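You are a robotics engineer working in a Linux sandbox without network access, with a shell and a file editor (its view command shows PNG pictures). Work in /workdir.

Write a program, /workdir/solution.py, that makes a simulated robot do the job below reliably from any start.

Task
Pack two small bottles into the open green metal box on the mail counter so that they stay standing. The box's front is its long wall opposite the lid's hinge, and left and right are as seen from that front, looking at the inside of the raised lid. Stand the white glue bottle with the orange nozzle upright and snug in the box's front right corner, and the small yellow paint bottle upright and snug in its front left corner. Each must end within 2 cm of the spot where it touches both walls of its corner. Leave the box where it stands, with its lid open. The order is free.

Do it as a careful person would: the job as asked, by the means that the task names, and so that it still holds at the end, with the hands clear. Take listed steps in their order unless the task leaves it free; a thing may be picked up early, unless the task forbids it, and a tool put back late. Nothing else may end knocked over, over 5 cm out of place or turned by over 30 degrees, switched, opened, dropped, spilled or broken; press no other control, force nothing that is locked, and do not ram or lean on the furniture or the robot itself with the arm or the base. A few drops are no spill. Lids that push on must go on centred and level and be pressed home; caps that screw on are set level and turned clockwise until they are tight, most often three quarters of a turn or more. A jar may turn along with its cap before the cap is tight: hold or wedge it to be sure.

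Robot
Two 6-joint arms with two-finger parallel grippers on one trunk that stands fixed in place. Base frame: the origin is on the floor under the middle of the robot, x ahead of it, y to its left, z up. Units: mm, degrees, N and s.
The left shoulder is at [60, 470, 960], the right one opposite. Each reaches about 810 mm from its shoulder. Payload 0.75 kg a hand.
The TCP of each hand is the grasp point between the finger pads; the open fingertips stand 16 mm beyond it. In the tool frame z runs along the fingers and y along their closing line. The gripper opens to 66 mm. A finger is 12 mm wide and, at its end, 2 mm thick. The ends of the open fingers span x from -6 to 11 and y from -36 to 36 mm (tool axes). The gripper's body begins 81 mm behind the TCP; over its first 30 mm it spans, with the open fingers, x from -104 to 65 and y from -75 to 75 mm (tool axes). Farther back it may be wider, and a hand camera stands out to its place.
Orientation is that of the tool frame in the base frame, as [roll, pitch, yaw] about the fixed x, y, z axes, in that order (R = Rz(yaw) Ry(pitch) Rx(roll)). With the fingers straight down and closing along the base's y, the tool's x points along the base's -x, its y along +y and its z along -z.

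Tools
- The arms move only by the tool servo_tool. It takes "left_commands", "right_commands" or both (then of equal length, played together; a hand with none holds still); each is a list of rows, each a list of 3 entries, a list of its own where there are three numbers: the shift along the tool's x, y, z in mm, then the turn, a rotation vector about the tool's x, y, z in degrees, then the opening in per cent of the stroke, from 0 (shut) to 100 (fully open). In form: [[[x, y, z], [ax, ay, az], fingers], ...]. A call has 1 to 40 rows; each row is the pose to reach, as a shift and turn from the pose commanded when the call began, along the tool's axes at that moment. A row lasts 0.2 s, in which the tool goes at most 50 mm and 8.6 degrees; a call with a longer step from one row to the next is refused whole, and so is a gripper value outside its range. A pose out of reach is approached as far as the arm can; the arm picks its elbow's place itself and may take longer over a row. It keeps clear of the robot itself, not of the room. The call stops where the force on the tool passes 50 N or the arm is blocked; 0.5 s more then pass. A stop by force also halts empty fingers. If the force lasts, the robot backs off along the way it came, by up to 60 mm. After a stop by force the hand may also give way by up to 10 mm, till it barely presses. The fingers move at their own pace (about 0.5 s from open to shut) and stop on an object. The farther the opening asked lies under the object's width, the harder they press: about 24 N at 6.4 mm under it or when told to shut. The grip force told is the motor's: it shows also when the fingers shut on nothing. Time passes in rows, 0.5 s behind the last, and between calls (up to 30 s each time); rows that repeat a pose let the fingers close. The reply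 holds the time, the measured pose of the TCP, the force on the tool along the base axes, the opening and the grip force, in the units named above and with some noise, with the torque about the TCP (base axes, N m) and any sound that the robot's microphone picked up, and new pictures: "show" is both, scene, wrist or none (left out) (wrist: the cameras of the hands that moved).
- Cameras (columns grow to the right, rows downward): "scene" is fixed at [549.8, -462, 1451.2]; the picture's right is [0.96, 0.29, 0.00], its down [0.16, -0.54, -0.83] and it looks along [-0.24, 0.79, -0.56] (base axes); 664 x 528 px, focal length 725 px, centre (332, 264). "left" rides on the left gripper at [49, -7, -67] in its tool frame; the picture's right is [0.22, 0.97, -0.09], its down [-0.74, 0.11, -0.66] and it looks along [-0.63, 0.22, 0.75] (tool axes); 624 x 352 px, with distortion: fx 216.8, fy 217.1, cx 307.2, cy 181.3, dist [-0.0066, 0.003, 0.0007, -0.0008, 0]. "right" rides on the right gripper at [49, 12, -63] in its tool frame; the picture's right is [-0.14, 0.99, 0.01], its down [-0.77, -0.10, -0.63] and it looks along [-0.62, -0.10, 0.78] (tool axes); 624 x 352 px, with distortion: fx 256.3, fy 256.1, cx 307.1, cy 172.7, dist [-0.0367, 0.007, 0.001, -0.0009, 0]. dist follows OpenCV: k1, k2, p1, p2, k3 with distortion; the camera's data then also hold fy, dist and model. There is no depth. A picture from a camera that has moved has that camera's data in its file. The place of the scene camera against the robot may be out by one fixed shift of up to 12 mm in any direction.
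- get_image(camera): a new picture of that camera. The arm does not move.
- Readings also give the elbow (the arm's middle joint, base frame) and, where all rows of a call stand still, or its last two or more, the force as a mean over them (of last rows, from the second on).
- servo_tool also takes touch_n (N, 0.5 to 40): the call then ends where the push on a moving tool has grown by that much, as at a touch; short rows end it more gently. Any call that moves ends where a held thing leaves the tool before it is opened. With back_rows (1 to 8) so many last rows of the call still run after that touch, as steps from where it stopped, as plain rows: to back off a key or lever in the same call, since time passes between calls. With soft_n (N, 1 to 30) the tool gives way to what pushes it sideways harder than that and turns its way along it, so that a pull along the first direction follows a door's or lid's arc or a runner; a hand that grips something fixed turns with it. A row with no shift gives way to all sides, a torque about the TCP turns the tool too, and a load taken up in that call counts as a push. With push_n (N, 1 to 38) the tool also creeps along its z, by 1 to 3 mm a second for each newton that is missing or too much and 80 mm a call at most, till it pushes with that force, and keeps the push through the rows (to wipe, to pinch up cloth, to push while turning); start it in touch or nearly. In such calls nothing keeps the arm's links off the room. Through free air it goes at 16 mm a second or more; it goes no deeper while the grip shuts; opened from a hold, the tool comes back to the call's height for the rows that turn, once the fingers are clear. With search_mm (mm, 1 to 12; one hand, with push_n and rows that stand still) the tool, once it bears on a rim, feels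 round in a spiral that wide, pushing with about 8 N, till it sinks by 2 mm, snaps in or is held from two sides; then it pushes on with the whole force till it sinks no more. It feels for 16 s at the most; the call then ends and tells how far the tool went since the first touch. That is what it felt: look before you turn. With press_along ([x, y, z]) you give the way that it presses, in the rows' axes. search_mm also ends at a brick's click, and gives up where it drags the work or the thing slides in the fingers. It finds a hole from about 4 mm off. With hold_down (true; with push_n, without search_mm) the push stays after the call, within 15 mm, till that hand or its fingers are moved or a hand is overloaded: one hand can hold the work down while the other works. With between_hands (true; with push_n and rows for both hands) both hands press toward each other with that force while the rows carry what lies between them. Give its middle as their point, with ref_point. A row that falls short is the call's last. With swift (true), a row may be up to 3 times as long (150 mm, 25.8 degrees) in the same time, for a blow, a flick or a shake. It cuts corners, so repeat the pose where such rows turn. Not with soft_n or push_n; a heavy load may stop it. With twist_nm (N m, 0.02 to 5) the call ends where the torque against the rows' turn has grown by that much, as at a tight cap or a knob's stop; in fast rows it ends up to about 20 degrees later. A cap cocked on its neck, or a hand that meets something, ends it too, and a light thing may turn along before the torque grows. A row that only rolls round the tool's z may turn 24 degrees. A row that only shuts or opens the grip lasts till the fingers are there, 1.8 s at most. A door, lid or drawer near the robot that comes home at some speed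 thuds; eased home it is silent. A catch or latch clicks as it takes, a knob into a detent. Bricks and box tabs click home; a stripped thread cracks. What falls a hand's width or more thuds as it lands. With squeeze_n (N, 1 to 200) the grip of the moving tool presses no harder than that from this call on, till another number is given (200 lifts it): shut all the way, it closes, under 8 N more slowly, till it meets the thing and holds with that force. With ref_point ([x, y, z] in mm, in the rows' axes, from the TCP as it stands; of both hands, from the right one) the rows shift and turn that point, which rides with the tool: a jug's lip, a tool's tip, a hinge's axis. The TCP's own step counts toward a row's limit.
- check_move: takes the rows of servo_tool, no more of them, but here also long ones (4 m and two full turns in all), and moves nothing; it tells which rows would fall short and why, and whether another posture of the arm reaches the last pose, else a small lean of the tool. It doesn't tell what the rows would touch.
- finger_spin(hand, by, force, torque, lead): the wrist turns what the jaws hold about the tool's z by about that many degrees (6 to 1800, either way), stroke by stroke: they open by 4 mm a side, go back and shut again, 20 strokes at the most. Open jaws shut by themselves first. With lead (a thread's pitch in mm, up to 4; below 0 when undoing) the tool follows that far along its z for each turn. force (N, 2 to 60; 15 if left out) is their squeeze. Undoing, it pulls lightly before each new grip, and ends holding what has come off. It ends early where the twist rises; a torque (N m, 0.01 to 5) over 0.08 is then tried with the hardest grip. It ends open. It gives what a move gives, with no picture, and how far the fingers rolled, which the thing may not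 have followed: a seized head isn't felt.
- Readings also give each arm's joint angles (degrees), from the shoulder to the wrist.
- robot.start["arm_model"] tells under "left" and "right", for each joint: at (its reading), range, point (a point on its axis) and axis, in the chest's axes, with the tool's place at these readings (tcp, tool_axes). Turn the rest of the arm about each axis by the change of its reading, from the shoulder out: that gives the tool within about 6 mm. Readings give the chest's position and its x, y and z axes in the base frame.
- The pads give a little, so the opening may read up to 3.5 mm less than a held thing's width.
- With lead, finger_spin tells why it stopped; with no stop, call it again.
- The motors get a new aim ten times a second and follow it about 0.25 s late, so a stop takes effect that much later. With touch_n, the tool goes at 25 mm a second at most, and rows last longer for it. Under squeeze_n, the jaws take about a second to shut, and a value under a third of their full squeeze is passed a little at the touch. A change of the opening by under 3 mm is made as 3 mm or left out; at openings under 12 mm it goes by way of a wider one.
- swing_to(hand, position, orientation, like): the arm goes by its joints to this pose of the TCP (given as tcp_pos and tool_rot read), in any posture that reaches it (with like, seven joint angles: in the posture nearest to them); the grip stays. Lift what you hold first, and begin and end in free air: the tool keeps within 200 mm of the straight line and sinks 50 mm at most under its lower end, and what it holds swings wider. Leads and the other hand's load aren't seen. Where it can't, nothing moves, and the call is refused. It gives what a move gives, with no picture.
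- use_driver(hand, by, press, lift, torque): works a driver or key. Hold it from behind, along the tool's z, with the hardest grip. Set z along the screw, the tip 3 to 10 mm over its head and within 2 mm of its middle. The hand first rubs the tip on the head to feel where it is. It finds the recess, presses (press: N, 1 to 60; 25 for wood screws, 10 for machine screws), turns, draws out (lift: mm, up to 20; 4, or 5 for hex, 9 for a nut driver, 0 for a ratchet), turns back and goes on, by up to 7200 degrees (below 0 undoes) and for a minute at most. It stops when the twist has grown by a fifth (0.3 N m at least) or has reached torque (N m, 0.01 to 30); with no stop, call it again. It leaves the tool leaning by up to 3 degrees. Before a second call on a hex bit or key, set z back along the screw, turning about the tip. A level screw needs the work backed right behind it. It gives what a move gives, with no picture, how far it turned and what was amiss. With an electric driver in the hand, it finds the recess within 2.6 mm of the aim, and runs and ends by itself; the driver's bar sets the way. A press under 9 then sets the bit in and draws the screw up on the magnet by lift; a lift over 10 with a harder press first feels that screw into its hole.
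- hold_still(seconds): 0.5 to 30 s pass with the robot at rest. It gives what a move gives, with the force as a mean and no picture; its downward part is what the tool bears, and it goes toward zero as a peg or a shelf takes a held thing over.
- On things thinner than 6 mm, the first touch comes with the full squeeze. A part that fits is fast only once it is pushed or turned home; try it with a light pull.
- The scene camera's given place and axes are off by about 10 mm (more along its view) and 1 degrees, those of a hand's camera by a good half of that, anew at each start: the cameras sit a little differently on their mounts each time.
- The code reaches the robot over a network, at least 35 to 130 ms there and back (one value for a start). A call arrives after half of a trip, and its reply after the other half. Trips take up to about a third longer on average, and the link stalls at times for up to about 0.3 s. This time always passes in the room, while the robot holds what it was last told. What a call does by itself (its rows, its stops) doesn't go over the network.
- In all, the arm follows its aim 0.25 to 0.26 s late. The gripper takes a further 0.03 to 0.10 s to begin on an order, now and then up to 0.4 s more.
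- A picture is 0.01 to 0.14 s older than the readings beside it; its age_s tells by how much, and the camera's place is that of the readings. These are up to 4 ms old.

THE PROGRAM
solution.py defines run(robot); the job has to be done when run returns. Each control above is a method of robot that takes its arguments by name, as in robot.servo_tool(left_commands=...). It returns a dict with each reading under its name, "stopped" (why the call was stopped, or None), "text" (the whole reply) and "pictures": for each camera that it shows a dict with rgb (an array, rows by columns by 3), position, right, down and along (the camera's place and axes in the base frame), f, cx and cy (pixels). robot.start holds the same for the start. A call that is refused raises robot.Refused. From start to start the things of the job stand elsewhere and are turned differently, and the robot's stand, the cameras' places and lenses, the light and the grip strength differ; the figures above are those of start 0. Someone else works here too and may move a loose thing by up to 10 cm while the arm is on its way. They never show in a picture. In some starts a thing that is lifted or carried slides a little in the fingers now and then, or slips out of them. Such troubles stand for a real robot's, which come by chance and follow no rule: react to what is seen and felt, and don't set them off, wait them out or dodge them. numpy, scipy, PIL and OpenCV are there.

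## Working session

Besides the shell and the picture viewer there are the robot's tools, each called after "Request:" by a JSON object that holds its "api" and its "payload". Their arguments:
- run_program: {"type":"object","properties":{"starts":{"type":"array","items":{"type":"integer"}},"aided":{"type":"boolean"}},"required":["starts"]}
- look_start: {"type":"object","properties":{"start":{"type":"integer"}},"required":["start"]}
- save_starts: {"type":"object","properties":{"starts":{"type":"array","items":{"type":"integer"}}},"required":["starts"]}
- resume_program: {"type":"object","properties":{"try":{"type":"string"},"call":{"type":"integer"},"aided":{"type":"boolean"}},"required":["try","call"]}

Start 0 reads:
clock: 0.0
left_tcp_pos: [400.5, 396.1, 1055.8]
left_tool_rot: [179.8, -0.5, 179.9]
left_contact_force: [0.2, 0.7, -0.1]
left_wrist_torque: [-0.04, -0.06, 0.02]
left_finger_gap: 65.9
left_grasp_force: 0.1
left_joint angles: [12.3, -1.7, 0.0, 92.9, -0.1, 89.4, 12.2]
left_elbow: [109.1, 458.9, 1262.0]
right_tcp_pos: [288.8, -28.3, 1053.5]
right_tool_rot: [-179.4, -0.4, -179.9]
right_contact_force: [0.4, -0.1, 0.4]
right_wrist_torque: [-0.04, 0.04, 0.02]
right_finger_gap: 65.9
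right_grasp_force: 0.2
right_joint angles: [62.6, 31.6, 0.0, 45.1, 0.1, 104.1, 62.5]
right_elbow: [155.9, -285.1, 1183.9]
chest position: [0.0, 0.2, 960.0]
chest axes: [[1.0, 0.0, 0.0], [0.0, 1.0, 0.0], [0.0, 0.0, 1.0]]
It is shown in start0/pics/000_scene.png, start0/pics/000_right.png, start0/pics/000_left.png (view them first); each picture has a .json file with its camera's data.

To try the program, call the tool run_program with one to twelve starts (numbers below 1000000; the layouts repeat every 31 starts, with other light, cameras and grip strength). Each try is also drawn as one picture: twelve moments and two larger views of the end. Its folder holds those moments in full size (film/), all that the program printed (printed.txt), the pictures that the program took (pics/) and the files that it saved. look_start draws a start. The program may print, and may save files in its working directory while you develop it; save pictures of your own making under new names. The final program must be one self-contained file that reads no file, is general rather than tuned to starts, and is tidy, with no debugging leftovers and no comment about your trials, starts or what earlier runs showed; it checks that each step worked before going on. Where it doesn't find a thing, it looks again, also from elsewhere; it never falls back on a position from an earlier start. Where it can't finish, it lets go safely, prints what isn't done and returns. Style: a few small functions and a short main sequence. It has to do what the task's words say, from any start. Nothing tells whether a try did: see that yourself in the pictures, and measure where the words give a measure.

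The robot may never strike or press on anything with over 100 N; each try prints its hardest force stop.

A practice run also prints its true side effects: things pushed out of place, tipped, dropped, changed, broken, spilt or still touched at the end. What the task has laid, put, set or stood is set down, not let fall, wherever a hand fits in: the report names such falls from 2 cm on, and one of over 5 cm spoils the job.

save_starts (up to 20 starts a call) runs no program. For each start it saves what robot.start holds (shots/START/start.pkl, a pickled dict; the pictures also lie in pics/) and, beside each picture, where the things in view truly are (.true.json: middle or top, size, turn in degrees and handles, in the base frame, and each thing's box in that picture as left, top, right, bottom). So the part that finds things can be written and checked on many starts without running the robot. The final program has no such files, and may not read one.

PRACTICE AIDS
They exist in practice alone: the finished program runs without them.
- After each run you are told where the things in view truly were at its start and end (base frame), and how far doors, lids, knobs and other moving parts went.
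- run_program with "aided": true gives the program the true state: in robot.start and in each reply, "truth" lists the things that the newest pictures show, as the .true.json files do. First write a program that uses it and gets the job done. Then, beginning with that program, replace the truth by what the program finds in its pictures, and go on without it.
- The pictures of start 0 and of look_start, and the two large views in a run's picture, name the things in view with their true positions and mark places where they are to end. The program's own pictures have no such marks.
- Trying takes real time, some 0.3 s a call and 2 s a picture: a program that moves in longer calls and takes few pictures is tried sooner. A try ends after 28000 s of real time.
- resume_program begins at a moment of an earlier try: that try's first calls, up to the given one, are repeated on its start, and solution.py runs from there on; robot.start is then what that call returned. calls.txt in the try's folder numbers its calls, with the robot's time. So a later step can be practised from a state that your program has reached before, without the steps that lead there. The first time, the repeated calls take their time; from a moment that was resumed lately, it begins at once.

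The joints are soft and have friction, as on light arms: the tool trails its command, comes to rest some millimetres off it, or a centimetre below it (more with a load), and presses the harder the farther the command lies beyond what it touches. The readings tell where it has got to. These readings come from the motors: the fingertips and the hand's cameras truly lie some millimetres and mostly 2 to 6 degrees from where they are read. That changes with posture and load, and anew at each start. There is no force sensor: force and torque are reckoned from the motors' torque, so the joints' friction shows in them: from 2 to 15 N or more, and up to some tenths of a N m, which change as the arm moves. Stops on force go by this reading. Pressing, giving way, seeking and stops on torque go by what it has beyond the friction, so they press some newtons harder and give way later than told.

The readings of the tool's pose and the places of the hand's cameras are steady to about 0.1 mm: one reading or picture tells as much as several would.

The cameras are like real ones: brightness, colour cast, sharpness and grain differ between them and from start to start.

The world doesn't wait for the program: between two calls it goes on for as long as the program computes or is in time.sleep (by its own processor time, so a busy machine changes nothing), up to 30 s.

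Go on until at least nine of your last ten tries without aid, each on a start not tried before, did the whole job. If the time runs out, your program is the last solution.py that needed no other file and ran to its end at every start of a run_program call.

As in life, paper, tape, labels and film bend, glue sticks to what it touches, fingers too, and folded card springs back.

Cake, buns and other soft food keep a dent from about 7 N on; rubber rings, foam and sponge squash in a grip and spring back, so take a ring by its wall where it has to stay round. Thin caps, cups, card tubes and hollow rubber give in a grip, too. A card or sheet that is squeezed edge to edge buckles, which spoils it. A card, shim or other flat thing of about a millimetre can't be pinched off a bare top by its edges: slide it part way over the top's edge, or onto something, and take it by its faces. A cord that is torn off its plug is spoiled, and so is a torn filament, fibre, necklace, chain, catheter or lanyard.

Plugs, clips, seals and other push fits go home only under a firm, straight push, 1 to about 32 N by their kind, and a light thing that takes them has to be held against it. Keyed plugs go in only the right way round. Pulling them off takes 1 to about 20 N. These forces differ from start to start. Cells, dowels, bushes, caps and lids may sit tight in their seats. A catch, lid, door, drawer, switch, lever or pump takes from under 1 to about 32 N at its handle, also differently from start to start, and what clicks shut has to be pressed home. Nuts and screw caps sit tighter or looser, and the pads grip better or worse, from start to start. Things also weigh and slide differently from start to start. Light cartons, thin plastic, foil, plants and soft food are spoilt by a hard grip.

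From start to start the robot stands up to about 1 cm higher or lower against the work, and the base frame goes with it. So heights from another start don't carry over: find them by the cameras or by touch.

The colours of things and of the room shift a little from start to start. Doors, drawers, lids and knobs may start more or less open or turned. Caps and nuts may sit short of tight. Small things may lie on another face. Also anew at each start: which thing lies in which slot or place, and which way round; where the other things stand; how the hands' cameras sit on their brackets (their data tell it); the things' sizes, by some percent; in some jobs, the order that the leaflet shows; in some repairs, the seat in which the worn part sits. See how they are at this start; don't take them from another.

```bash
cd /workdir; ls -laR . | head -50; cat start0/pics/*.json; nproc; python3 -c "import cv2, scipy, numpy; print(cv2.__version__, scipy.__version__, numpy.__version__)"
```

```text
.:
total 16
drwxr-xr-x  4 agent agent 4096 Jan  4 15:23 .
drwxr-xr-x 22 root  root  4096 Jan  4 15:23 ..
drwxr-xr-x  2 agent agent 4096 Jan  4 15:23 pics
drwxr-xr-x  3 agent agent 4096 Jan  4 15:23 start0

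./pics:
total 8
drwxr-xr-x 2 agent agent 4096 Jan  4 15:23 .
drwxr-xr-x 4 agent agent 4096 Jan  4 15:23 ..

./start0:
total 12
drwxr-xr-x 3 agent agent 4096 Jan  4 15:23 .
drwxr-xr-x 4 agent agent 4096 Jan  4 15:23 ..
drwxr-xr-x 2 agent agent 4096 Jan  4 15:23 pics

./start0/pics:
total 1076
drwxr-xr-x 2 agent agent   4096 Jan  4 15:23 .
drwxr-xr-x 3 agent agent   4096 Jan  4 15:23 ..
-rw-r--r-- 1 agent agent    273 Jan  1  1970 000_left.json
-rw-r--r-- 1 agent agent 327867 Jan  1  1970 000_left.png
-rw-r--r-- 1 agent agent    275 Jan  1  1970 000_right.json
-rw-r--r-- 1 agent agent 301582 Jan  1  1970 000_right.png
-rw-r--r-- 1 agent agent    196 Jan  1  1970 000_scene.json
-rw-r--r-- 1 agent agent 445107 Jan  1  1970 000_scene.png
{"position": [352.7, 390.2, 1124.1], "right": [-0.2212, 0.9702, 0.0989], "down": [0.7502, 0.1046, 0.6529], "along": [0.6231, 0.2186, -0.751], "f": 216.8, "cx": 307.2, "cy": 181.3, "fy": 217.1, "dist": [-0.0066, 0.003, 0.0007, -0.0008, 0], "model": "radial", "age_s": 0.016}{"position": [239.0, -15.3, 1116.6], "right": [0.1433, 0.9894, -0.0253], "down": [0.7782, -0.0968, 0.6205], "along": [0.6114, -0.1087, -0.7838], "f": 256.3, "cx": 307.1, "cy": 172.7, "fy": 256.1, "dist": [-0.0367, 0.007, 0.001, -0.0009, 0], "model": "radial", "age_s": 0.044}{"position": [549.8, -462.0, 1451.2], "right": [0.9585, 0.2851, 0.0], "down": [0.1606, -0.5399, -0.8262], "along": [-0.2356, 0.7919, -0.5633], "f": 725.3, "cx": 332.0, "cy": 264.0, "age_s": 0.017}2
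4.12.0 1.16.1 2.3.5
```

View /workdir/start0/pics/000_scene.png

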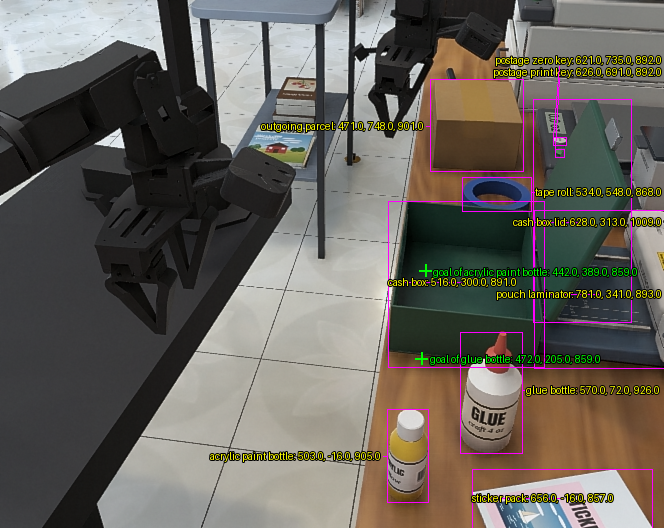

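View /workdir/start0/pics/000_right.png

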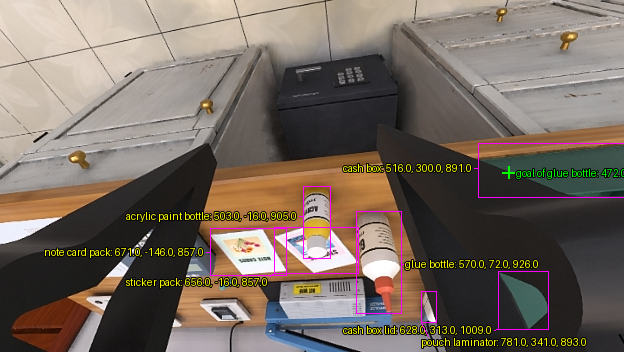

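View /workdir/start0/pics/000_left.png

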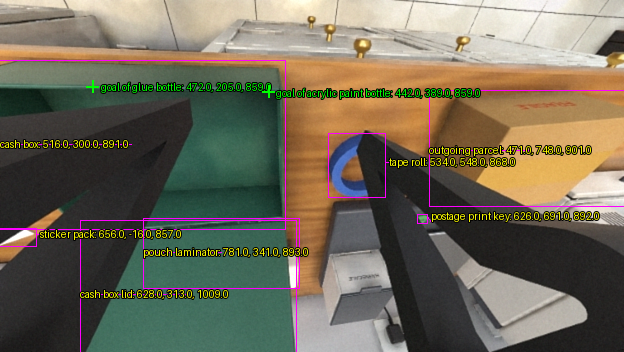

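Request:
{"api": "save_starts", "payload": {"starts": [0,1,2,3,4,5,6,7,8,9,10,11,12,13,14,15,16,17,18,19]}}

```text
shots/0: start.pkl, pics/000_scene.true.json, pics/000_right.true.json, pics/000_left.true.json
shots/1: start.pkl, pics/000_scene.true.json, pics/000_right.true.json, pics/000_left.true.json
shots/2: start.pkl, pics/000_scene.true.json, pics/000_right.true.json, pics/000_left.true.json
shots/3: start.pkl, pics/000_scene.true.json, pics/000_right.true.json, pics/000_left.true.json
shots/4: start.pkl, pics/000_scene.true.json, pics/000_right.true.json, pics/000_left.true.json
shots/5: start.pkl, pics/000_scene.true.json, pics/000_right.true.json, pics/000_left.true.json
shots/6: start.pkl, pics/000_scene.true.json, pics/000_right.true.json, pics/000_left.true.json
shots/7: start.pkl, pics/000_scene.true.json, pics/000_right.true.json, pics/000_left.true.json
shots/8: start.pkl, pics/000_scene.true.json, pics/000_right.true.json, pics/000_left.true.json
shots/9: start.pkl, pics/000_scene.true.json, pics/000_right.true.json, pics/000_left.true.json
shots/10: start.pkl, pics/000_scene.true.json, pics/000_right.true.json, pics/000_left.true.json
shots/11: start.pkl, 
shots/12: start.pkl, pics/000_scene.true.json, pics/000_right.true.json, pics/000_left.true.json
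shots/13: start.pkl, pics/000_scene.true.json, pics/000_right.true.json, pics/000_left.true.json
shots/14: start.pkl, pics/000_scene.true.json, pics/000_right.true.json, pics/000_left.true.json
shots/15: start.pkl, 
shots/16: start.pkl, pics/000_scene.true.json, pics/000_right.true.json, pics/000_left.true.json
shots/17: start.pkl, pics/000_scene.true.json, pics/000_right.true.json, pics/000_left.true.json
shots/18: start.pkl, pics/000_scene.true.json, pics/000_right.true.json, pics/000_left.true.json
shots/19: start.pkl, pics/000_scene.true.json, pics/000_right.true.json, pics/000_left.true.json
```

```bash
cd /workdir; ls -R shots/0 shots/11; cat shots/0/pics/000_scene.true.json; python3 -c "
import pickle
d=pickle.load(open('shots/0/start.pkl','rb'))
for k,v in d.items():
    if k=='pictures':
        for c,p in v.items(): print(c,{a:(b if a!='rgb' else b.shape) for a,b in p.items()})
    else: print(k,repr(v))
d=pickle.load(open('shots/11/start.pkl','rb'))
print(d['text'], d['pictures'].keys())
"
```

```text
shots/0:
pics
start.pkl

shots/0/pics:
000_left.json
000_left.png
000_left.true.json
000_right.json
000_right.png
000_right.true.json
000_scene.json
000_scene.png
000_scene.true.json

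shots/11:
pics
start.pkl

shots/11/pics:
000_left.json
000_left.png
000_right.json
000_right.png
000_scene.json
000_scene.png
{"time_s": 0.0, "things": [{"name": "glue bottle", "centre": [570.0, 72.0, 926.0], "size": [52.0, 52.0, 140.0], "yaw": 0.0, "tilt": 0, "foot_top_z": [856.0, 996.0], "box": [460, 332, 522, 453]}, {"name": "cash box inside", "top": [516.0, 300.0, 859.0], "size": [228.0, 158.0], "yaw": -83.0}, {"name": "acrylic paint bottle", "centre": [503.0, -16.0, 905.0], "size": [35.0, 35.0, 98.0], "yaw": -46.0, "tilt": 0, "foot_top_z": [856.0, 954.0], "box": [387, 409, 428, 502]}, {"name": "cash box", "centre": [516.0, 300.0, 891.0], "size": [240.0, 170.0, 70.0], "yaw": -83.0, "tilt": 0, "foot_top_z": [856.0, 926.0], "box": [388, 201, 544, 367]}, {"name": "cash box lid", "centre": [628.0, 313.0, 1009.0], "handles": [[653.0, 316.0, 1101.0]], "moves": "turns", "axis": [-0.12, 0.99, 0.0], "pivot": [601.0, 310.0, 927.0], "now": 105.0, "shut_open": [0.0, 105.0], "box": [533, 99, 631, 322]}, {"name": "tape roll", "centre": [534.0, 548.0, 868.0], "size": [104.0, 104.0, 24.0], "yaw": -39.0, "tilt": 0, "foot_top_z": [856.0, 880.0], "box": [462, 177, 531, 211]}, {"name": "outgoing parcel", "centre": [471.0, 748.0, 901.0], "size": [180.0, 140.0, 90.0], "yaw": -79.0, "tilt": 0, "foot_top_z": [856.0, 946.0], "box": [430, 79, 523, 171]}, {"name": "postage print key", "centre": [626.0, 691.0, 892.0], "handles": [[626.0, 691.0, 895.0]], "moves": "slides", "axis": [0.0, 0.0, -1.0], "now": -0.0, "shut_open": [0.0, 3.0], "box": [555, 149, 564, 157]}, {"name": "sticker pack", "centre": [656.0, -16.0, 857.0], "size": [100.0, 150.0, 3.0], "yaw": -63.0, "tilt": 0, "foot_top_z": [856.0, 859.0], "box": [472, 469, 652, 528]}, {"name": "pouch laminator", "centre": [781.0, 341.0, 893.0], "size":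 [270.0, 360.0, 75.0], "yaw": -83.0, "tilt": 0, "foot_top_z": [856.0, 931.0], "box": [534, 210, 664, 368]}, {"name": "postage zero key", "centre": [621.0, 735.0, 892.0], "handles": [[621.0, 735.0, 895.0]], "moves": "slides", "axis": [0.0, 0.0, -1.0], "now": -0.0, "shut_open": [0.0, 3.0], "box": [553, 137, 566, 145]}, {"name": "note card pack", "centre": [671.0, -146.0, 857.0], "size": [100.0, 150.0, 3.0], "yaw": -80.0, "tilt": 0, "foot_top_z": [856.0, 859.0]}]}stopped None
text 'clock: 0.0\nleft_tcp_pos: [400.5, 396.1, 1055.8]\nleft_tool_rot: [179.8, -0.5, 179.9]\nleft_contact_force: [0.2, 0.7, -0.1]\nleft_wrist_torque: [-0.04, -0.06, 0.02]\nleft_finger_gap: 65.9\nleft_grasp_force: 0.1\nleft_joint angles: [12.3, -1.7, 0.0, 92.9, -0.1, 89.4, 12.2]\nleft_elbow: [109.1, 458.9, 1262.0]\nright_tcp_pos: [288.8, -28.3, 1053.5]\nright_tool_rot: [-179.4, -0.4, -179.9]\nright_contact_force: [0.4, -0.1, 0.4]\nright_wrist_torque: [-0.04, 0.04, 0.02]\nright_finger_gap: 65.9\nright_grasp_force: 0.2\nright_joint angles: [62.6, 31.6, 0.0, 45.1, 0.1, 104.1, 62.5]\nright_elbow: [155.9, -285.1, 1183.9]\nchest position: [0.0, 0.2, 960.0]\nchest axes: [[1.0, 0.0, 0.0], [0.0, 1.0, 0.0], [0.0, 0.0, 1.0]]'
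clock 0.0
left_tcp_pos [400.5, 396.1, 1055.8]
left_tool_rot [179.8, -0.5, 179.9]
left_contact_force [0.2, 0.7, -0.1]
left_wrist_torque [-0.04, -0.06, 0.02]
left_finger_gap 65.9
left_grasp_force 0.1
left_joint angles [12.3, -1.7, 0.0, 92.9, -0.1, 89.4, 12.2]
left_elbow [109.1, 458.9, 1262.0]
right_tcp_pos [288.8, -28.3, 1053.5]
right_tool_rot [-179.4, -0.4, -179.9]
right_contact_force [0.4, -0.1, 0.4]
right_wrist_torque [-0.04, 0.04, 0.02]
right_finger_gap 65.9
right_grasp_force 0.2
right_joint angles [62.6, 31.6, 0.0, 45.1, 0.1, 104.1, 62.5]
right_elbow [155.9, -285.1, 1183.9]
chest position [0.0, 0.2, 960.0]
chest axes [[1.0, 0.0, 0.0], [0.0, 1.0, 0.0], [0.0, 0.0, 1.0]]
scene {'position': array([ 549.8, -462. , 1451.2]), 'right': array([0.9585, 0.2851, 0.    ]), 'down': array([ 0.1606, -0.5399, -0.8262]), 'along': array([-0.2356,  0.7919, -0.5633]), 'f': 725.3, 'cx': 332.0, 'cy': 264.0, 'age_s': 0.017, 'rgb': (528, 664, 3)}
right {'position': array([ 239. ,  -15.3, 1116.6]), 'right': array([ 0.1433,  0.9894, -0.0253]), 'down': array([ 0.7782, -0.0968,  0.6205]), 'along': array([ 0.6114, -0.1087, -0.7838]), 'f': 256.3, 'cx': 307.1, 'cy': 172.7, 'fy': 256.1, 'dist': array([-0.0367,  0.007 ,  0.001 , -0.0009,  0.    ]), 'model': 'radial', 'age_s': 0.044, 'rgb': (352, 624, 3)}
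left {'position': array([ 352.7,  390.2, 1124.1]), 'right': array([-0.2212,  0.9702,  0.0989]), 'down': array([0.7502, 0.1046, 0.6529]), 'along': array([ 0.6231,  0.2186, -0.751 ]), 'f': 216.8, 'cx': 307.2, 'cy': 181.3, 'fy': 217.1, 'dist': array([-0.0066,  0.003 ,  0.0007, -0.0008,  0.    ]), 'model': 'radial', 'age_s': 0.016, 'rgb': (352, 624, 3)}
arm_model {'left': {'at': [12.29, -1.74, 0.0, 92.94, -0.07, 89.39, 12.18], 'range': [[-175.0, 175.0], [-104.0, 70.0], [0.0, 0.0], [2.0, 178.0], [-175.0, 175.0], [-105.0, 126.0], [-175.0, 175.0]], 'point': [[60.0, 470.0, -48.1], [60.0, 470.0, 0.0], [60.0, 470.0, 0.0], [109.2, 459.3, 301.7], [304.6, 416.7, 297.5], [402.3, 395.4, 295.4], [401.3, 395.8, 190.7]], 'axis': [[0.0, 0.0, -1.0], [0.2129, 0.9771, 0.0], [0.0, 0.0, 0.0], [0.2129, 0.9771, 0.0], [-0.9769, 0.2129, 0.0209], [0.2129, 0.9771, 0.0012], [0.0098, -0.0034, 0.9999]], 'slides': [False, False, False, False, False, False, False], 'tcp': [400.4, 396.1, 95.7], 'tool_axes': [[-1.0, 0.0012, 0.009], [0.0012, 1.0, 0.0034], [-0.009, 0.0034, -1.0]]}, 'right': {'at': [62.61, 31.62, 0.0, 45.08, 0.1, 104.06, 62.51], 'range': [[-175.0, 175.0], [-104.0, 70.0], [0.0, 0.0], [2.0, 178.0], [-175.0, 175.0], [-105.0, 126.0], [-175.0, 175.0]], 'point': [[60.0, -470.0, -48.0], [60.0, -470.0, 0.0], [60.0, -470.0, 0.0], [155.7, -285.3, 224.2], [245.3, -112.5, 270.2], [290.0, -26.1, 293.2], [289.2, -27.3, 188.5]], 'axis': [[0.0, 0.0, 1.0], [-0.8879, 0.4601, 0.0], [0.0, 0.0, 0.0], [-0.8879, 0.4601, 0.0], [0.4478, 0.8641, 0.2299], [-0.888, 0.4598, 0.0016], [-0.0076, -0.0111, -0.9999]], 'slides': [False, False, False, False, False, False, False], 'tcp': [288.6, -28.3, 93.5], 'tool_axes': [[-1.0, -0.0013, 0.0068], [-0.0014, 0.9999, -0.0111], [-0.0068, -0.0111, -0.9999]]}}
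clock: 0.0
left_tcp_pos: [310.8, 170.9, 1064.4]
left_tool_rot: [179.4, -0.5, 180.0]
left_contact_force: [-0.5, -0.9, 0.5]
left_wrist_torque: [0.07, 0.03, 0.01]
left_finger_gap: 66.0
left_grasp_force: 0.0
left_joint angles: [50.0, 6.5, 0.0, 81.1, 0.0, 93.2, 50.0]
left_elbow: [120.1, 399.0, 1250.9]
right_tcp_pos: [282.1, -66.6, 1063.7]
right_tool_rot: [-179.3, -0.3, 179.9]
right_contact_force: [0.5, 1.4, 0.6]
right_wrist_torque: [-0.04, 0.0, 0.01]
right_finger_gap: 66.0
right_grasp_force: 0.0
right_joint angles: [61.2, 22.0, 0.0, 58.9, 0.0, 99.9, 61.2]
right_elbow: [140.9, -323.0, 1215.9]
chest position: [-0.1, -0.0, 959.9]
chest axes: [[1.0, -0.0004, 0.0], [0.0004, 1.0, 0.0], [0.0, 0.0, 1.0]] dict_keys(['scene', 'right', 'left'])
```

Request:
{"api": "save_starts", "payload": {"starts": [20,21,22,23,24,25,26,27,28,29,30,31,32,33,34,35,42,46,62,73]}}

```text
shots/20: start.pkl, pics/000_scene.true.json, pics/000_right.true.json, pics/000_left.true.json
shots/21: start.pkl, pics/000_scene.true.json, pics/000_right.true.json, pics/000_left.true.json
shots/22: start.pkl, pics/000_scene.true.json, pics/000_right.true.json, pics/000_left.true.json
shots/23: start.pkl, pics/000_scene.true.json, pics/000_right.true.json, pics/000_left.true.json
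shots/24: start.pkl, pics/000_scene.true.json, pics/000_right.true.json, pics/000_left.true.json
shots/25: start.pkl, pics/000_scene.true.json, pics/000_right.true.json, pics/000_left.true.json
shots/26: start.pkl, 
shots/27: start.pkl, pics/000_scene.true.json, pics/000_right.true.json, pics/000_left.true.json
shots/28: start.pkl, pics/000_scene.true.json, pics/000_right.true.json, pics/000_left.true.json
shots/29: start.pkl, pics/000_scene.true.json, pics/000_right.true.json, pics/000_left.true.json
shots/30: start.pkl, pics/000_scene.true.json, pics/000_right.true.json, pics/000_left.true.json
shots/31: start.pkl, pics/000_scene.true.json, pics/000_right.true.json, pics/000_left.true.json
shots/32: start.pkl, pics/000_scene.true.json, pics/000_right.true.json, pics/000_left.true.json
shots/33: start.pkl, pics/000_scene.true.json, pics/000_right.true.json, pics/000_left.true.json
shots/34: start.pkl, pics/000_scene.true.json, pics/000_right.true.json, pics/000_left.true.json
shots/35: start.pkl, pics/000_scene.true.json, pics/000_right.true.json, pics/000_left.true.json
shots/42: start.pkl, 
shots/46: start.pkl, pics/000_scene.true.json, pics/000_right.true.json, pics/000_left.true.json
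shots/62: start.pkl, pics/000_scene.true.json, pics/000_right.true.json, pics/000_left.true.json
shots/73: start.pkl, 
```

```bash
cd /workdir; mkdir -p dev; cat > dev/summ.py <<'E'
import pickle,json,glob,os,numpy as np
for s in sorted(int(x) for x in os.listdir('shots')):
    d=pickle.load(open(f'shots/{s}/start.pkl','rb'))
    T={}
    for f in glob.glob(f'shots/{s}/pics/*.true.json'):
        for t in json.load(open(f))['things']: T[t['name']]=t
    p=d['pictures']['scene']
    print(s,'L',d['left_tcp_pos'],'R',d['right_tcp_pos'],'cam',p['position'],p['along'].round(2),p['f'],p['rgb'].shape)
    for n in ['glue bottle','acrylic paint bottle','cash box','cash box inside','cash box lid']:
        t=T.get(n)
        if t: print('    ',n,t.get('centre',t.get('top')),t.get('size'),t.get('yaw'),t.get('tilt'),t.get('foot_top_z'),t.get('pivot',''),t.get('now',''))
E
python3 dev/summ.py
```

```text
0 L [400.5, 396.1, 1055.8] R [288.8, -28.3, 1053.5] cam [ 549.8 -462.  1451.2] [-0.24  0.79 -0.56] 725.3 (528, 664, 3)
     glue bottle [570.0, 72.0, 926.0] [52.0, 52.0, 140.0] 0.0 0 [856.0, 996.0]  
     acrylic paint bottle [503.0, -16.0, 905.0] [35.0, 35.0, 98.0] -46.0 0 [856.0, 954.0]  
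     cash box [516.0, 300.0, 891.0] [240.0, 170.0, 70.0] -83.0 0 [856.0, 926.0]  
     cash box inside [516.0, 300.0, 859.0] [228.0, 158.0] -83.0 None None  
     cash box lid [628.0, 313.0, 1009.0] None None None None [601.0, 310.0, 927.0] 105.0
1 L [296.0, 195.1, 1103.3] R [367.4, -666.3, 1051.1] cam [ 210.7 -773.8 1787.3] [ 0.17  0.75 -0.63] 725.3 (528, 664, 3)
     glue bottle [573.0, 30.0, 935.0] [52.0, 52.0, 140.0] 18.0 0 [865.0, 1005.0]  
     acrylic paint bottle [528.0, -107.0, 914.0] [35.0, 35.0, 98.0] 20.0 0 [865.0, 963.0]  
     cash box [547.0, 221.0, 900.0] [240.0, 170.0, 70.0] -91.0 0 [865.0, 935.0]  
     cash box inside [547.0, 221.0, 867.0] [228.0, 158.0] -91.0 None None  
     cash box lid [661.0, 219.0, 1018.0] None None None None [633.0, 219.0, 935.0] 105.0
2 L [306.3, 178.4, 1086.5] R [368.0, -666.7, 1074.7] cam [ 181.  -683.5 1830.9] [ 0.2   0.7  -0.68] 725.3 (528, 664, 3)
     glue bottle [575.0, -7.0, 920.0] [52.0, 52.0, 140.0] -14.0 0 [850.0, 990.0]  
     acrylic paint bottle [541.0, -87.0, 899.0] [35.0, 35.0, 98.0] -126.0 0 [850.0, 948.0]  
     cash box [540.0, 233.0, 885.0] [240.0, 170.0, 70.0] -90.0 0 [850.0, 920.0]  
     cash box inside [540.0, 233.0, 853.0] [228.0, 158.0] -90.0 None None  
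     cash box lid [654.0, 234.0, 1004.0] None None None None [626.0, 234.0, 921.0] 105.0
3 L [263.3, 121.4, 1085.3] R [328.8, -715.5, 1046.0] cam [ 476.6  367.5 1818.6] [-0.08 -0.51 -0.86] 497.9 (528, 664, 3)
     glue bottle [579.0, -96.0, 931.0] [52.0, 52.0, 140.0] -90.0 0 [861.0, 1001.0]  
     acrylic paint bottle [533.0, -177.0, 910.0] [35.0, 35.0, 98.0] 171.0 0 [861.0, 959.0]  
     cash box [602.0, 134.0, 896.0] [240.0, 170.0, 70.0] -97.0 0 [861.0, 931.0]  
     cash box inside [602.0, 134.0, 864.0] [228.0, 158.0] -97.0 None None  
4 L [275.9, 91.4, 1064.6] R [307.0, -176.7, 1065.9] cam [ 183.6  545.9 1464.4] [ 0.48 -0.69 -0.54] 725.3 (528, 664, 3)
     glue bottle [611.0, -147.0, 937.0] [52.0, 52.0, 140.0] -46.0 0 [867.0, 1007.0]  
     acrylic paint bottle [586.0, -249.0, 916.0] [35.0, 35.0, 98.0] -164.0 0 [867.0, 965.0]  
     cash box [586.0, 86.0, 902.0] [240.0, 170.0, 70.0] -90.0 0 [867.0, 937.0]  
     cash box inside [586.0, 86.0, 869.0] [228.0, 158.0] -90.0 None None  
     cash box lid [699.0, 86.0, 1020.0] None None None None [672.0, 86.0, 937.0] 105.0
5 L [360.6, 212.8, 1050.0] R [285.6, -47.8, 1048.4] cam [ 579.2  544.6 1644.7] [-0.22 -0.5  -0.84] 554.6 (528, 664, 3)
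     glue bottle [590.0, 24.0, 921.0] [52.0, 52.0, 140.0] -97.0 0 [851.0, 991.0]  
     acrylic paint bottle [549.0, -88.0, 900.0] [35.0, 35.0, 98.0] 134.0 0 [851.0, 949.0]  
     cash box [539.0, 235.0, 886.0] [240.0, 170.0, 70.0] -87.0 0 [851.0, 921.0]  
     cash box inside [539.0, 235.0, 854.0] [228.0, 158.0] -87.0 None None  
     cash box lid [653.0, 241.0, 1005.0] None None None None [625.0, 239.0, 922.0] 105.0
6 L [358.5, 215.4, 1065.9] R [283.3, -62.1, 1065.1] cam [ 607.5 -516.2 1428. ] [-0.26  0.81 -0.53] 725.3 (528, 664, 3)
     glue bottle [582.0, 50.0, 937.0] [52.0, 52.0, 140.0] -82.0 0 [867.0, 1007.0]  
     acrylic paint bottle [542.0, -64.0, 916.0] [35.0, 35.0, 98.0] 35.0 0 [867.0, 965.0]  
     cash box [565.0, 244.0, 902.0] [240.0, 170.0, 70.0] -86.0 0 [867.0, 937.0]  
     cash box inside [565.0, 244.0, 870.0] [228.0, 158.0] -86.0 None None  
     cash box lid [679.0, 251.0, 1021.0] None None None None [651.0, 250.0, 938.0] 105.0
7 L [263.2, 122.6, 1084.3] R [319.8, -152.8, 1061.6] cam [ 454.7 -487.2 1591. ] [ 0.05  0.7  -0.72] 696.3 (528, 664, 3)
     glue bottle [641.0, -72.0, 933.0] [52.0, 52.0, 140.0] -84.0 0 [863.0, 1003.0]  
     acrylic paint bottle [600.0, -152.0, 912.0] [35.0, 35.0, 98.0] -109.0 0 [863.0, 961.0]  
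     cash box [608.0, 151.0, 898.0] [240.0, 170.0, 70.0] -91.0 0 [863.0, 933.0]  
     cash box inside [608.0, 151.0, 866.0] [228.0, 158.0] -91.0 None None  
8 L [273.8, 225.4, 1136.1] R [284.6, -55.7, 1057.0] cam [ 369.2 -350.  1621. ] [ 0.09  0.64 -0.76] 713.1 (528, 664, 3)
     glue bottle [600.0, 37.0, 929.0] [52.0, 52.0, 140.0] -167.0 0 [859.0, 999.0]  
     acrylic paint bottle [570.0, -59.0, 908.0] [35.0, 35.0, 98.0] 91.0 0 [859.0, 957.0]  
     cash box [552.0, 235.0, 894.0] [240.0, 170.0, 70.0] -83.0 0 [859.0, 929.0]  
     cash box inside [552.0, 235.0, 862.0] [228.0, 158.0] -83.0 None None  
     cash box lid [665.0, 249.0, 1013.0] None None None None [637.0, 245.0, 930.0] 105.0
9 L [283.5, 62.4, 1047.4] R [312.0, -166.9, 1108.6] cam [ 724.5  382.5 1580.9] [-0.36 -0.48 -0.8 ] 601.0 (528, 664, 3)
     glue bottle [636.0, -148.0, 920.0] [52.0, 52.0, 140.0] 165.0 0 [850.0, 990.0]  
     acrylic paint bottle [595.0, -248.0, 899.0] [35.0, 35.0, 98.0] -134.0 0 [850.0, 948.0]  
     cash box [573.0, 47.0, 885.0] [240.0, 170.0, 70.0] -85.0 0 [850.0, 920.0]  
     cash box inside [573.0, 47.0, 853.0] [228.0, 158.0] -85.0 None None  
     cash box lid [686.0, 57.0, 1004.0] None None None None [659.0, 55.0, 921.0] 105.0
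10 L [351.2, 227.5, 1054.0] R [277.7, -84.5, 1053.1] cam [ 734.6  461.8 1648.6] [-0.39 -0.43 -0.81] 725.3 (528, 664, 3)
     glue bottle [624.0, -9.0, 925.0] [52.0, 52.0, 140.0] -150.0 0 [855.0, 995.0]  
     acrylic paint bottle [578.0, -83.0, 904.0] [35.0, 35.0, 98.0] -168.0 0 [855.0, 953.0]  
     cash box [561.0, 231.0, 890.0] [240.0, 170.0, 70.0] -86.0 0 [855.0, 925.0]  
     cash box inside [561.0, 231.0, 858.0] [228.0, 158.0] -86.0 None None  
     cash box lid [674.0, 239.0, 1009.0] None None None None [646.0, 237.0, 926.0] 105.0
11 L [310.8, 170.9, 1064.4] R [282.1, -66.6, 1063.7] cam [ 626.7 1063.7 1607.8] [-0.16 -0.82 -0.55] 725.3 (528, 664, 3)
12 L [280.0, 76.8, 1050.8] R [308.9, -735.6, 1041.3] cam [ 385.4  376.4 1739. ] [-0.01 -0.56 -0.83] 486.2 (528, 664, 3)
     glue bottle [573.0, -139.0, 922.0] [52.0, 52.0, 140.0] 44.0 0 [852.0, 992.0]  
     acrylic paint bottle [527.0, -193.0, 901.0] [35.0, 35.0, 98.0] -151.0 0 [852.0, 950.0]  
     cash box [534.0, 95.0, 887.0] [240.0, 170.0, 70.0] -84.0 0 [852.0, 922.0]  
     cash box inside [534.0, 95.0, 855.0] [228.0, 158.0] -84.0 None None  
     cash box lid [647.0, 107.0, 1006.0] None None None None [620.0, 104.0, 923.0] 105.0
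13 L [326.2, 137.6, 1061.4] R [326.9, -136.9, 1060.7] cam [ 457.4 -495.3 1567. ] [-0.05  0.71 -0.7 ] 667.9 (528, 664, 3)
     glue bottle [572.0, -28.0, 933.0] [52.0, 52.0, 140.0] -125.0 0 [863.0, 1003.0]  
     acrylic paint bottle [545.0, -147.0, 912.0] [35.0, 35.0, 98.0] 63.0 0 [863.0, 961.0]  
     cash box [569.0, 177.0, 898.0] [240.0, 170.0, 70.0] -93.0 0 [863.0, 933.0]  
     cash box inside [569.0, 177.0, 866.0] [228.0, 158.0] -93.0 None None  
     cash box lid [683.0, 171.0, 1017.0] None None None None [655.0, 172.0, 934.0] 105.0
14 L [353.7, 223.4, 1059.8] R [373.5, -654.8, 1049.3] cam [ 228.4 -734.6 1798.1] [ 0.15  0.75 -0.65] 725.3 (528, 664, 3)
     glue bottle [538.0, 18.0, 930.0] [52.0, 52.0, 140.0] 25.0 0 [860.0, 1001.0]  
     acrylic paint bottle [547.0, -79.0, 909.0] [35.0, 35.0, 98.0] -66.0 0 [860.0, 958.0]  
     cash box [515.0, 250.0, 895.0] [240.0, 170.0, 70.0] -84.0 0 [860.0, 930.0]  
     cash box inside [515.0, 250.0, 863.0] [228.0, 158.0] -84.0 None None  
     cash box lid [628.0, 262.0, 1014.0] None None None None [600.0, 259.0, 931.0] 105.0
15 L [316.2, 159.5, 1050.1] R [318.4, -726.4, 1037.7] cam [ 383.6 -974.  1629.1] [ 0.05  0.85 -0.53] 725.3 (528, 664, 3)
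16 L [267.6, 113.6, 1090.2] R [318.5, -155.7, 1048.1] cam [ 855.7 -342.6 1568. ] [-0.49  0.49 -0.71] 710.9 (528, 664, 3)
     glue bottle [593.0, -90.0, 920.0] [52.0, 52.0, 140.0] -84.0 0 [850.0, 990.0]  
     acrylic paint bottle [571.0, -166.0, 899.0] [35.0, 35.0, 98.0] -49.0 0 [850.0, 948.0]  
     cash box [603.0, 139.0, 885.0] [240.0, 170.0, 70.0] -95.0 0 [850.0, 920.0]  
     cash box inside [603.0, 139.0, 853.0] [228.0, 158.0] -95.0 None None  
17 L [269.8, 230.5, 1145.8] R [282.3, -66.8, 1102.3] cam [ 385.4  823.1 1431.2] [ 0.09 -0.83 -0.55] 668.5 (528, 664, 3)
     glue bottle [609.0, 32.0, 934.0] [52.0, 52.0, 140.0] -107.0 0 [864.0, 1004.0]  
     acrylic paint bottle [564.0, -25.0, 913.0] [35.0, 35.0, 98.0] -94.0 0 [864.0, 962.0]  
     cash box [576.0, 285.0, 899.0] [240.0, 170.0, 70.0] -85.0 0 [864.0, 934.0]  
     cash box inside [576.0, 285.0, 867.0] [228.0, 158.0] -85.0 None None  
     cash box lid [689.0, 295.0, 1018.0] None None None None [662.0, 293.0, 935.0] 105.0
18 L [351.6, 227.4, 1056.7] R [284.9, -51.6, 1055.4] cam [ 439.5 1017.8 1688.1] [-0.02 -0.78 -0.62] 725.3 (528, 664, 3)
     glue bottle [588.0, 24.0, 927.0] [52.0, 52.0, 140.0] 49.0 0 [857.0, 997.0]  
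     acrylic paint bottle [544.0, -58.0, 906.0] [35.0, 35.0, 98.0] -144.0 0 [857.0, 955.0]  
     cash box [549.0, 231.0, 892.0] [240.0, 170.0, 70.0] -87.0 0 [857.0, 927.0]  
     cash box inside [549.0, 231.0, 860.0] [228.0, 158.0] -87.0 None None  
     cash box lid [662.0, 236.0, 1011.0] None None None None [635.0, 234.0, 928.0] 105.0
19 L [304.2, 183.7, 1094.9] R [270.3, -106.9, 1063.8] cam [ 772.2 -348.  1556.7] [-0.49  0.51 -0.71] 725.3 (528, 664, 3)
     glue bottle [565.0, -7.0, 935.0] [52.0, 52.0, 140.0] 158.0 0 [865.0, 1006.0]  
     acrylic paint bottle [548.0, -106.0, 914.0] [35.0, 35.0, 98.0] -64.0 0 [865.0, 963.0]  
     cash box [533.0, 186.0, 900.0] [240.0, 170.0, 70.0] -88.0 0 [865.0, 935.0]  
     cash box inside [533.0, 186.0, 868.0] [228.0, 158.0] -88.0 None None  
     cash box lid [647.0, 190.0, 1019.0] None None None None [619.0, 189.0, 936.0] 105.0
20 L [297.1, 193.1, 1128.5] R [326.9, -136.5, 1059.7] cam [ 738.  -449.3 1509.8] [-0.46  0.62 -0.64] 725.3 (528, 664, 3)
     glue bottle [563.0, -54.0, 931.0] [52.0, 52.0, 140.0] 160.0 0 [861.0, 1001.0]  
     acrylic paint bottle [513.0, -135.0, 910.0] [35.0, 35.0, 98.0] 7.0 0 [861.0, 959.0]  
     cash box [556.0, 179.0, 896.0] [240.0, 170.0, 70.0] -91.0 0 [861.0, 931.0]  
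     cash box inside [556.0, 179.0, 864.0] [228.0, 158.0] -91.0 None None  
     cash box lid [670.0, 177.0, 1015.0] None None None None [642.0, 177.0, 932.0] 105.0
21 L [262.0, 125.5, 1070.6] R [313.5, -164.9, 1050.6] cam [ 811.6  328.1 1660.1] [-0.44 -0.35 -0.83] 725.3 (528, 664, 3)
     glue bottle [612.0, -83.0, 921.0] [52.0, 52.0, 140.0] -39.0 0 [851.0, 991.0]  
     acrylic paint bottle [548.0, -177.0, 900.0] [35.0, 35.0, 98.0] -179.0 0 [851.0, 949.0]  
     cash box [621.0, 128.0, 886.0] [240.0, 170.0, 70.0] -97.0 0 [851.0, 921.0]  
     cash box inside [621.0, 128.0, 854.0] [228.0, 158.0] -97.0 None None  
22 L [330.9, 256.6, 1118.5] R [281.0, -72.1, 1057.8] cam [ 658.7 -408.3 1546.7] [-0.29  0.67 -0.68] 707.3 (528, 664, 3)
     glue bottle [613.0, 8.0, 930.0] [52.0, 52.0, 140.0] 175.0 0 [860.0, 1000.0]  
     acrylic paint bottle [567.0, -59.0, 909.0] [35.0, 35.0, 98.0] -106.0 0 [860.0, 958.0]  
     cash box [581.0, 243.0, 895.0] [240.0, 170.0, 70.0] -90.0 0 [860.0, 930.0]  
     cash box inside [581.0, 243.0, 863.0] [228.0, 158.0] -90.0 None None  
     cash box lid [695.0, 242.0, 1014.0] None None None None [667.0, 242.0, 931.0] 105.0
23 L [370.9, 249.1, 1053.5] R [286.5, -45.6, 1051.7] cam [ 727.9  610.7 1548.4] [-0.34 -0.57 -0.75] 586.9 (528, 664, 3)
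     glue bottle [633.0, 4.0, 925.0] [52.0, 52.0, 140.0] -158.0 0 [855.0, 995.0]  
     acrylic paint bottle [576.0, -101.0, 904.0] [35.0, 35.0, 98.0] -117.0 0 [855.0, 953.0]  
     cash box [584.0, 225.0, 890.0] [240.0, 170.0, 70.0] -87.0 0 [855.0, 925.0]  
     cash box inside [584.0, 225.0, 857.0] [228.0, 158.0] -87.0 None None  
     cash box lid [697.0, 232.0, 1008.0] None None None None [670.0, 230.0, 925.0] 105.0
24 L [287.9, 206.4, 1124.8] R [278.8, -80.9, 1087.0] cam [ 390.  -413.  1599.3] [ 0.04  0.67 -0.74] 679.5 (528, 664, 3)
     glue bottle [555.0, 6.0, 923.0] [52.0, 52.0, 140.0] 49.0 0 [853.0, 993.0]  
     acrylic paint bottle [543.0, -106.0, 902.0] [35.0, 35.0, 98.0] 165.0 0 [853.0, 951.0]  
     cash box [548.0, 207.0, 888.0] [240.0, 170.0, 70.0] -88.0 0 [853.0, 923.0]  
     cash box inside [548.0, 207.0, 855.0] [228.0, 158.0] -88.0 None None  
     cash box lid [661.0, 211.0, 1006.0] None None None None [634.0, 210.0, 923.0] 105.0
25 L [275.2, 91.4, 1057.2] R [308.5, -175.0, 1056.9] cam [ 798.5 -610.6 1935.7] [-0.27  0.52 -0.81] 725.3 (528, 664, 3)
     glue bottle [681.0, -115.0, 929.0] [52.0, 52.0, 140.0] -112.0 0 [859.0, 999.0]  
     acrylic paint bottle [666.0, -222.0, 908.0] [35.0, 35.0, 98.0] 51.0 0 [859.0, 957.0]  
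     cash box [625.0, 105.0, 894.0] [240.0, 170.0, 70.0] -83.0 0 [859.0, 929.0]  
     cash box inside [625.0, 105.0, 861.0] [228.0, 158.0] -83.0 None None  
26 L [320.1, 151.4, 1050.3] R [281.2, -72.8, 1049.2] cam [ 729.9  599.2 1506.4] [-0.36 -0.61 -0.71] 601.0 (528, 664, 3)
27 L [310.2, 172.3, 1056.1] R [282.4, -66.4, 1054.5] cam [ 723.   615.4 1547.8] [-0.34 -0.57 -0.75] 596.2 (528, 664, 3)
     glue bottle [584.0, 13.0, 926.0] [52.0, 52.0, 140.0] 99.0 0 [856.0, 997.0]  
     acrylic paint bottle [570.0, -77.0, 905.0] [35.0, 35.0, 98.0] -13.0 0 [856.0, 954.0]  
     cash box [596.0, 214.0, 891.0] [240.0, 170.0, 70.0] -93.0 0 [856.0, 926.0]  
     cash box inside [596.0, 214.0, 859.0] [228.0, 158.0] -93.0 None None  
     cash box lid [709.0, 208.0, 1010.0] None None None None [681.0, 210.0, 927.0] 105.0
28 L [277.8, 83.8, 1051.7] R [261.8, -124.8, 1103.3] cam [ 726.6  403.2 1639.8] [-0.31 -0.45 -0.84] 580.0 (528, 664, 3)
     glue bottle [632.0, -118.0, 924.0] [52.0, 52.0, 140.0] 174.0 0 [854.0, 994.0]  
     acrylic paint bottle [605.0, -212.0, 903.0] [35.0, 35.0, 98.0] 159.0 0 [854.0, 952.0]  
     cash box [622.0, 93.0, 889.0] [240.0, 170.0, 70.0] -96.0 0 [854.0, 924.0]  
     cash box inside [622.0, 93.0, 857.0] [228.0, 158.0] -96.0 None None  
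29 L [266.6, 114.9, 1091.0] R [330.3, -127.9, 1055.7] cam [ 616.7  701.3 1463.4] [-0.24 -0.74 -0.63] 608.0 (528, 664, 3)
     glue bottle [595.0, -41.0, 927.0] [52.0, 52.0, 140.0] 74.0 0 [857.0, 997.0]  
     acrylic paint bottle [569.0, -130.0, 906.0] [35.0, 35.0, 98.0] -63.0 0 [857.0, 955.0]  
     cash box [594.0, 189.0, 892.0] [240.0, 170.0, 70.0] -93.0 0 [857.0, 927.0]  
     cash box inside [594.0, 189.0, 860.0] [228.0, 158.0] -93.0 None None  
30 L [327.2, 136.6, 1054.9] R [316.5, -159.5, 1055.6] cam [ 471.9  577.3 1575.2] [-0.05 -0.68 -0.73] 647.7 (528, 664, 3)
     glue bottle [573.0, -89.0, 927.0] [52.0, 52.0, 140.0] 132.0 0 [857.0, 997.0]  
     acrylic paint bottle [537.0, -154.0, 906.0] [35.0, 35.0, 98.0] -51.0 0 [857.0, 955.0]  
     cash box [581.0, 137.0, 892.0] [240.0, 170.0, 70.0] -96.0 0 [857.0, 927.0]  
     cash box inside [581.0, 137.0, 860.0] [228.0, 158.0] -96.0 None None  
     cash box lid [694.0, 125.0, 1010.0] None None None None [666.0, 128.0, 928.0] 105.0
31 L [404.2, 375.5, 1090.8] R [287.4, -38.9, 1053.6] cam [ 484.2 -355.1 1590.2] [-0.13  0.65 -0.75] 725.3 (528, 664, 3)
     glue bottle [570.0, 72.0, 926.0] [52.0, 52.0, 140.0] 0.0 0 [856.0, 996.0]  
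     acrylic paint bottle [503.0, -16.0, 905.0] [35.0, 35.0, 98.0] -46.0 0 [856.0, 954.0]  
     cash box [516.0, 300.0, 891.0] [240.0, 170.0, 70.0] -83.0 0 [856.0, 926.0]  
     cash box inside [516.0, 300.0, 859.0] [228.0, 158.0] -83.0 None None  
     cash box lid [628.0, 313.0, 1009.0] None None None None [601.0, 310.0, 927.0] 105.0
32 L [349.4, 229.9, 1063.2] R [278.4, -81.8, 1062.3] cam [ 466.3 -445.  1592.5] [-0.08  0.69 -0.72] 667.4 (528, 664, 3)
     glue bottle [573.0, 30.0, 935.0] [52.0, 52.0, 140.0] 18.0 0 [865.0, 1005.0]  
     acrylic paint bottle [528.0, -107.0, 914.0] [35.0, 35.0, 98.0] 20.0 0 [865.0, 963.0]  
     cash box [547.0, 221.0, 900.0] [240.0, 170.0, 70.0] -91.0 0 [865.0, 935.0]  
     cash box inside [547.0, 221.0, 867.0] [228.0, 158.0] -91.0 None None  
     cash box lid [661.0, 219.0, 1018.0] None None None None [633.0, 219.0, 935.0] 105.0
33 L [337.0, 248.2, 1082.0] R [367.5, -666.2, 1055.5] cam [  59.2 -724.2 1751.9] [ 0.33  0.55 -0.77] 510.3 (528, 664, 3)
     glue bottle [575.0, -7.0, 920.0] [52.0, 52.0, 140.0] -14.0 0 [850.0, 990.0]  
     acrylic paint bottle [541.0, -87.0, 899.0] [35.0, 35.0, 98.0] -126.0 0 [850.0, 948.0]  
     cash box [540.0, 233.0, 885.0] [240.0, 170.0, 70.0] -90.0 0 [850.0, 920.0]  
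     cash box inside [540.0, 233.0, 853.0] [228.0, 158.0] -90.0 None None  
     cash box lid [654.0, 234.0, 1004.0] None None None None [626.0, 234.0, 921.0] 105.0
34 L [274.6, 93.1, 1109.4] R [329.8, -716.5, 1083.8] cam [ -68.7  357.9 2120.7] [ 0.43 -0.28 -0.86] 725.3 (528, 664, 3)
     glue bottle [579.0, -96.0, 931.0] [52.0, 52.0, 140.0] -90.0 0 [861.0, 1001.0]  
     acrylic paint bottle [533.0, -177.0, 910.0] [35.0, 35.0, 98.0] 171.0 0 [861.0, 959.0]  
     cash box inside [602.0, 134.0, 864.0] [228.0, 158.0] -97.0 None None  
35 L [266.6, 115.3, 1064.9] R [302.5, -742.1, 1053.7] cam [ 872.3  414.2 2079.4] [-0.4  -0.41 -0.82] 725.3 (528, 664, 3)
     glue bottle [611.0, -147.0, 937.0] [52.0, 52.0, 140.0] -46.0 0 [867.0, 1007.0]  
     acrylic paint bottle [586.0, -249.0, 916.0] [35.0, 35.0, 98.0] -164.0 0 [867.0, 965.0]  
     cash box [586.0, 86.0, 902.0] [240.0, 170.0, 70.0] -90.0 0 [867.0, 937.0]  
     cash box inside [586.0, 86.0, 869.0] [228.0, 158.0] -90.0 None None  
42 L [302.4, 185.9, 1120.5] R [287.2, -42.7, 1063.1] cam [ 474.8  705.7 1527.6] [-0.05 -0.73 -0.68] 625.3 (528, 664, 3)
46 L [266.2, 115.5, 1082.5] R [318.2, -726.7, 1037.6] cam [ 269.5 -915.3 1671.5] [ 0.15  0.81 -0.57] 725.3 (528, 664, 3)
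     glue bottle [592.0, -116.0, 922.0] [52.0, 52.0, 140.0] -156.0 0 [852.0, 992.0]  
     acrylic paint bottle [519.0, -205.0, 901.0] [35.0, 35.0, 98.0] 46.0 0 [852.0, 950.0]  
     cash box [557.0, 122.0, 887.0] [240.0, 170.0, 70.0] -87.0 0 [852.0, 922.0]  
     cash box inside [557.0, 122.0, 855.0] [228.0, 158.0] -87.0 None None  
     cash box lid [671.0, 128.0, 1006.0] None None None None [643.0, 126.0, 923.0] 105.0
62 L [324.0, 264.9, 1055.7] R [286.1, -46.8, 1053.6] cam [ 772.9 -153.7 1630.9] [-0.52  0.37 -0.77] 725.3 (528, 664, 3)
     glue bottle [570.0, 72.0, 926.0] [52.0, 52.0, 140.0] 0.0 0 [856.0, 996.0]  
     acrylic paint bottle [503.0, -16.0, 905.0] [35.0, 35.0, 98.0] -46.0 0 [856.0, 954.0]  
     cash box [516.0, 300.0, 891.0] [240.0, 170.0, 70.0] -83.0 0 [856.0, 926.0]  
     cash box inside [516.0, 300.0, 859.0] [228.0, 158.0] -83.0 None None  
     cash box lid [628.0, 313.0, 1009.0] None None None None [601.0, 310.0, 927.0] 105.0
73 L [359.4, 214.7, 1064.4] R [285.3, -54.3, 1063.4] cam [ 475.2 -463.1 1531.8] [-0.01  0.76 -0.65] 703.2 (528, 664, 3)
```

```bash
cd /workdir; cat > dev/mont.py <<'E'
import pickle,os,sys,numpy as np,cv2
S=sorted(int(x) for x in os.listdir('shots'))
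for k in range(0,len(S),12):
    ims=[]
    for s in S[k:k+12]:
        d=pickle.load(open(f'shots/{s}/start.pkl','rb'))
        im=d['pictures']['scene']['rgb'][:,:,::-1].copy()
        cv2.putText(im,str(s),(10,40),0,1.3,(0,0,255),3)
        ims.append(cv2.resize(im,(498,396),interpolation=cv2.INTER_AREA))
    while len(ims)%4: ims.append(np.zeros_like(ims[0]))
    cv2.imwrite(f'dev/m{k//12}.png',np.vstack([np.hstack(ims[i:i+4]) for i in range(0,len(ims),4)]))
E
python3 dev/mont.py; ls dev
```

```text
m0.png
m1.png
m2.png
m3.png
mont.py
summ.py
```

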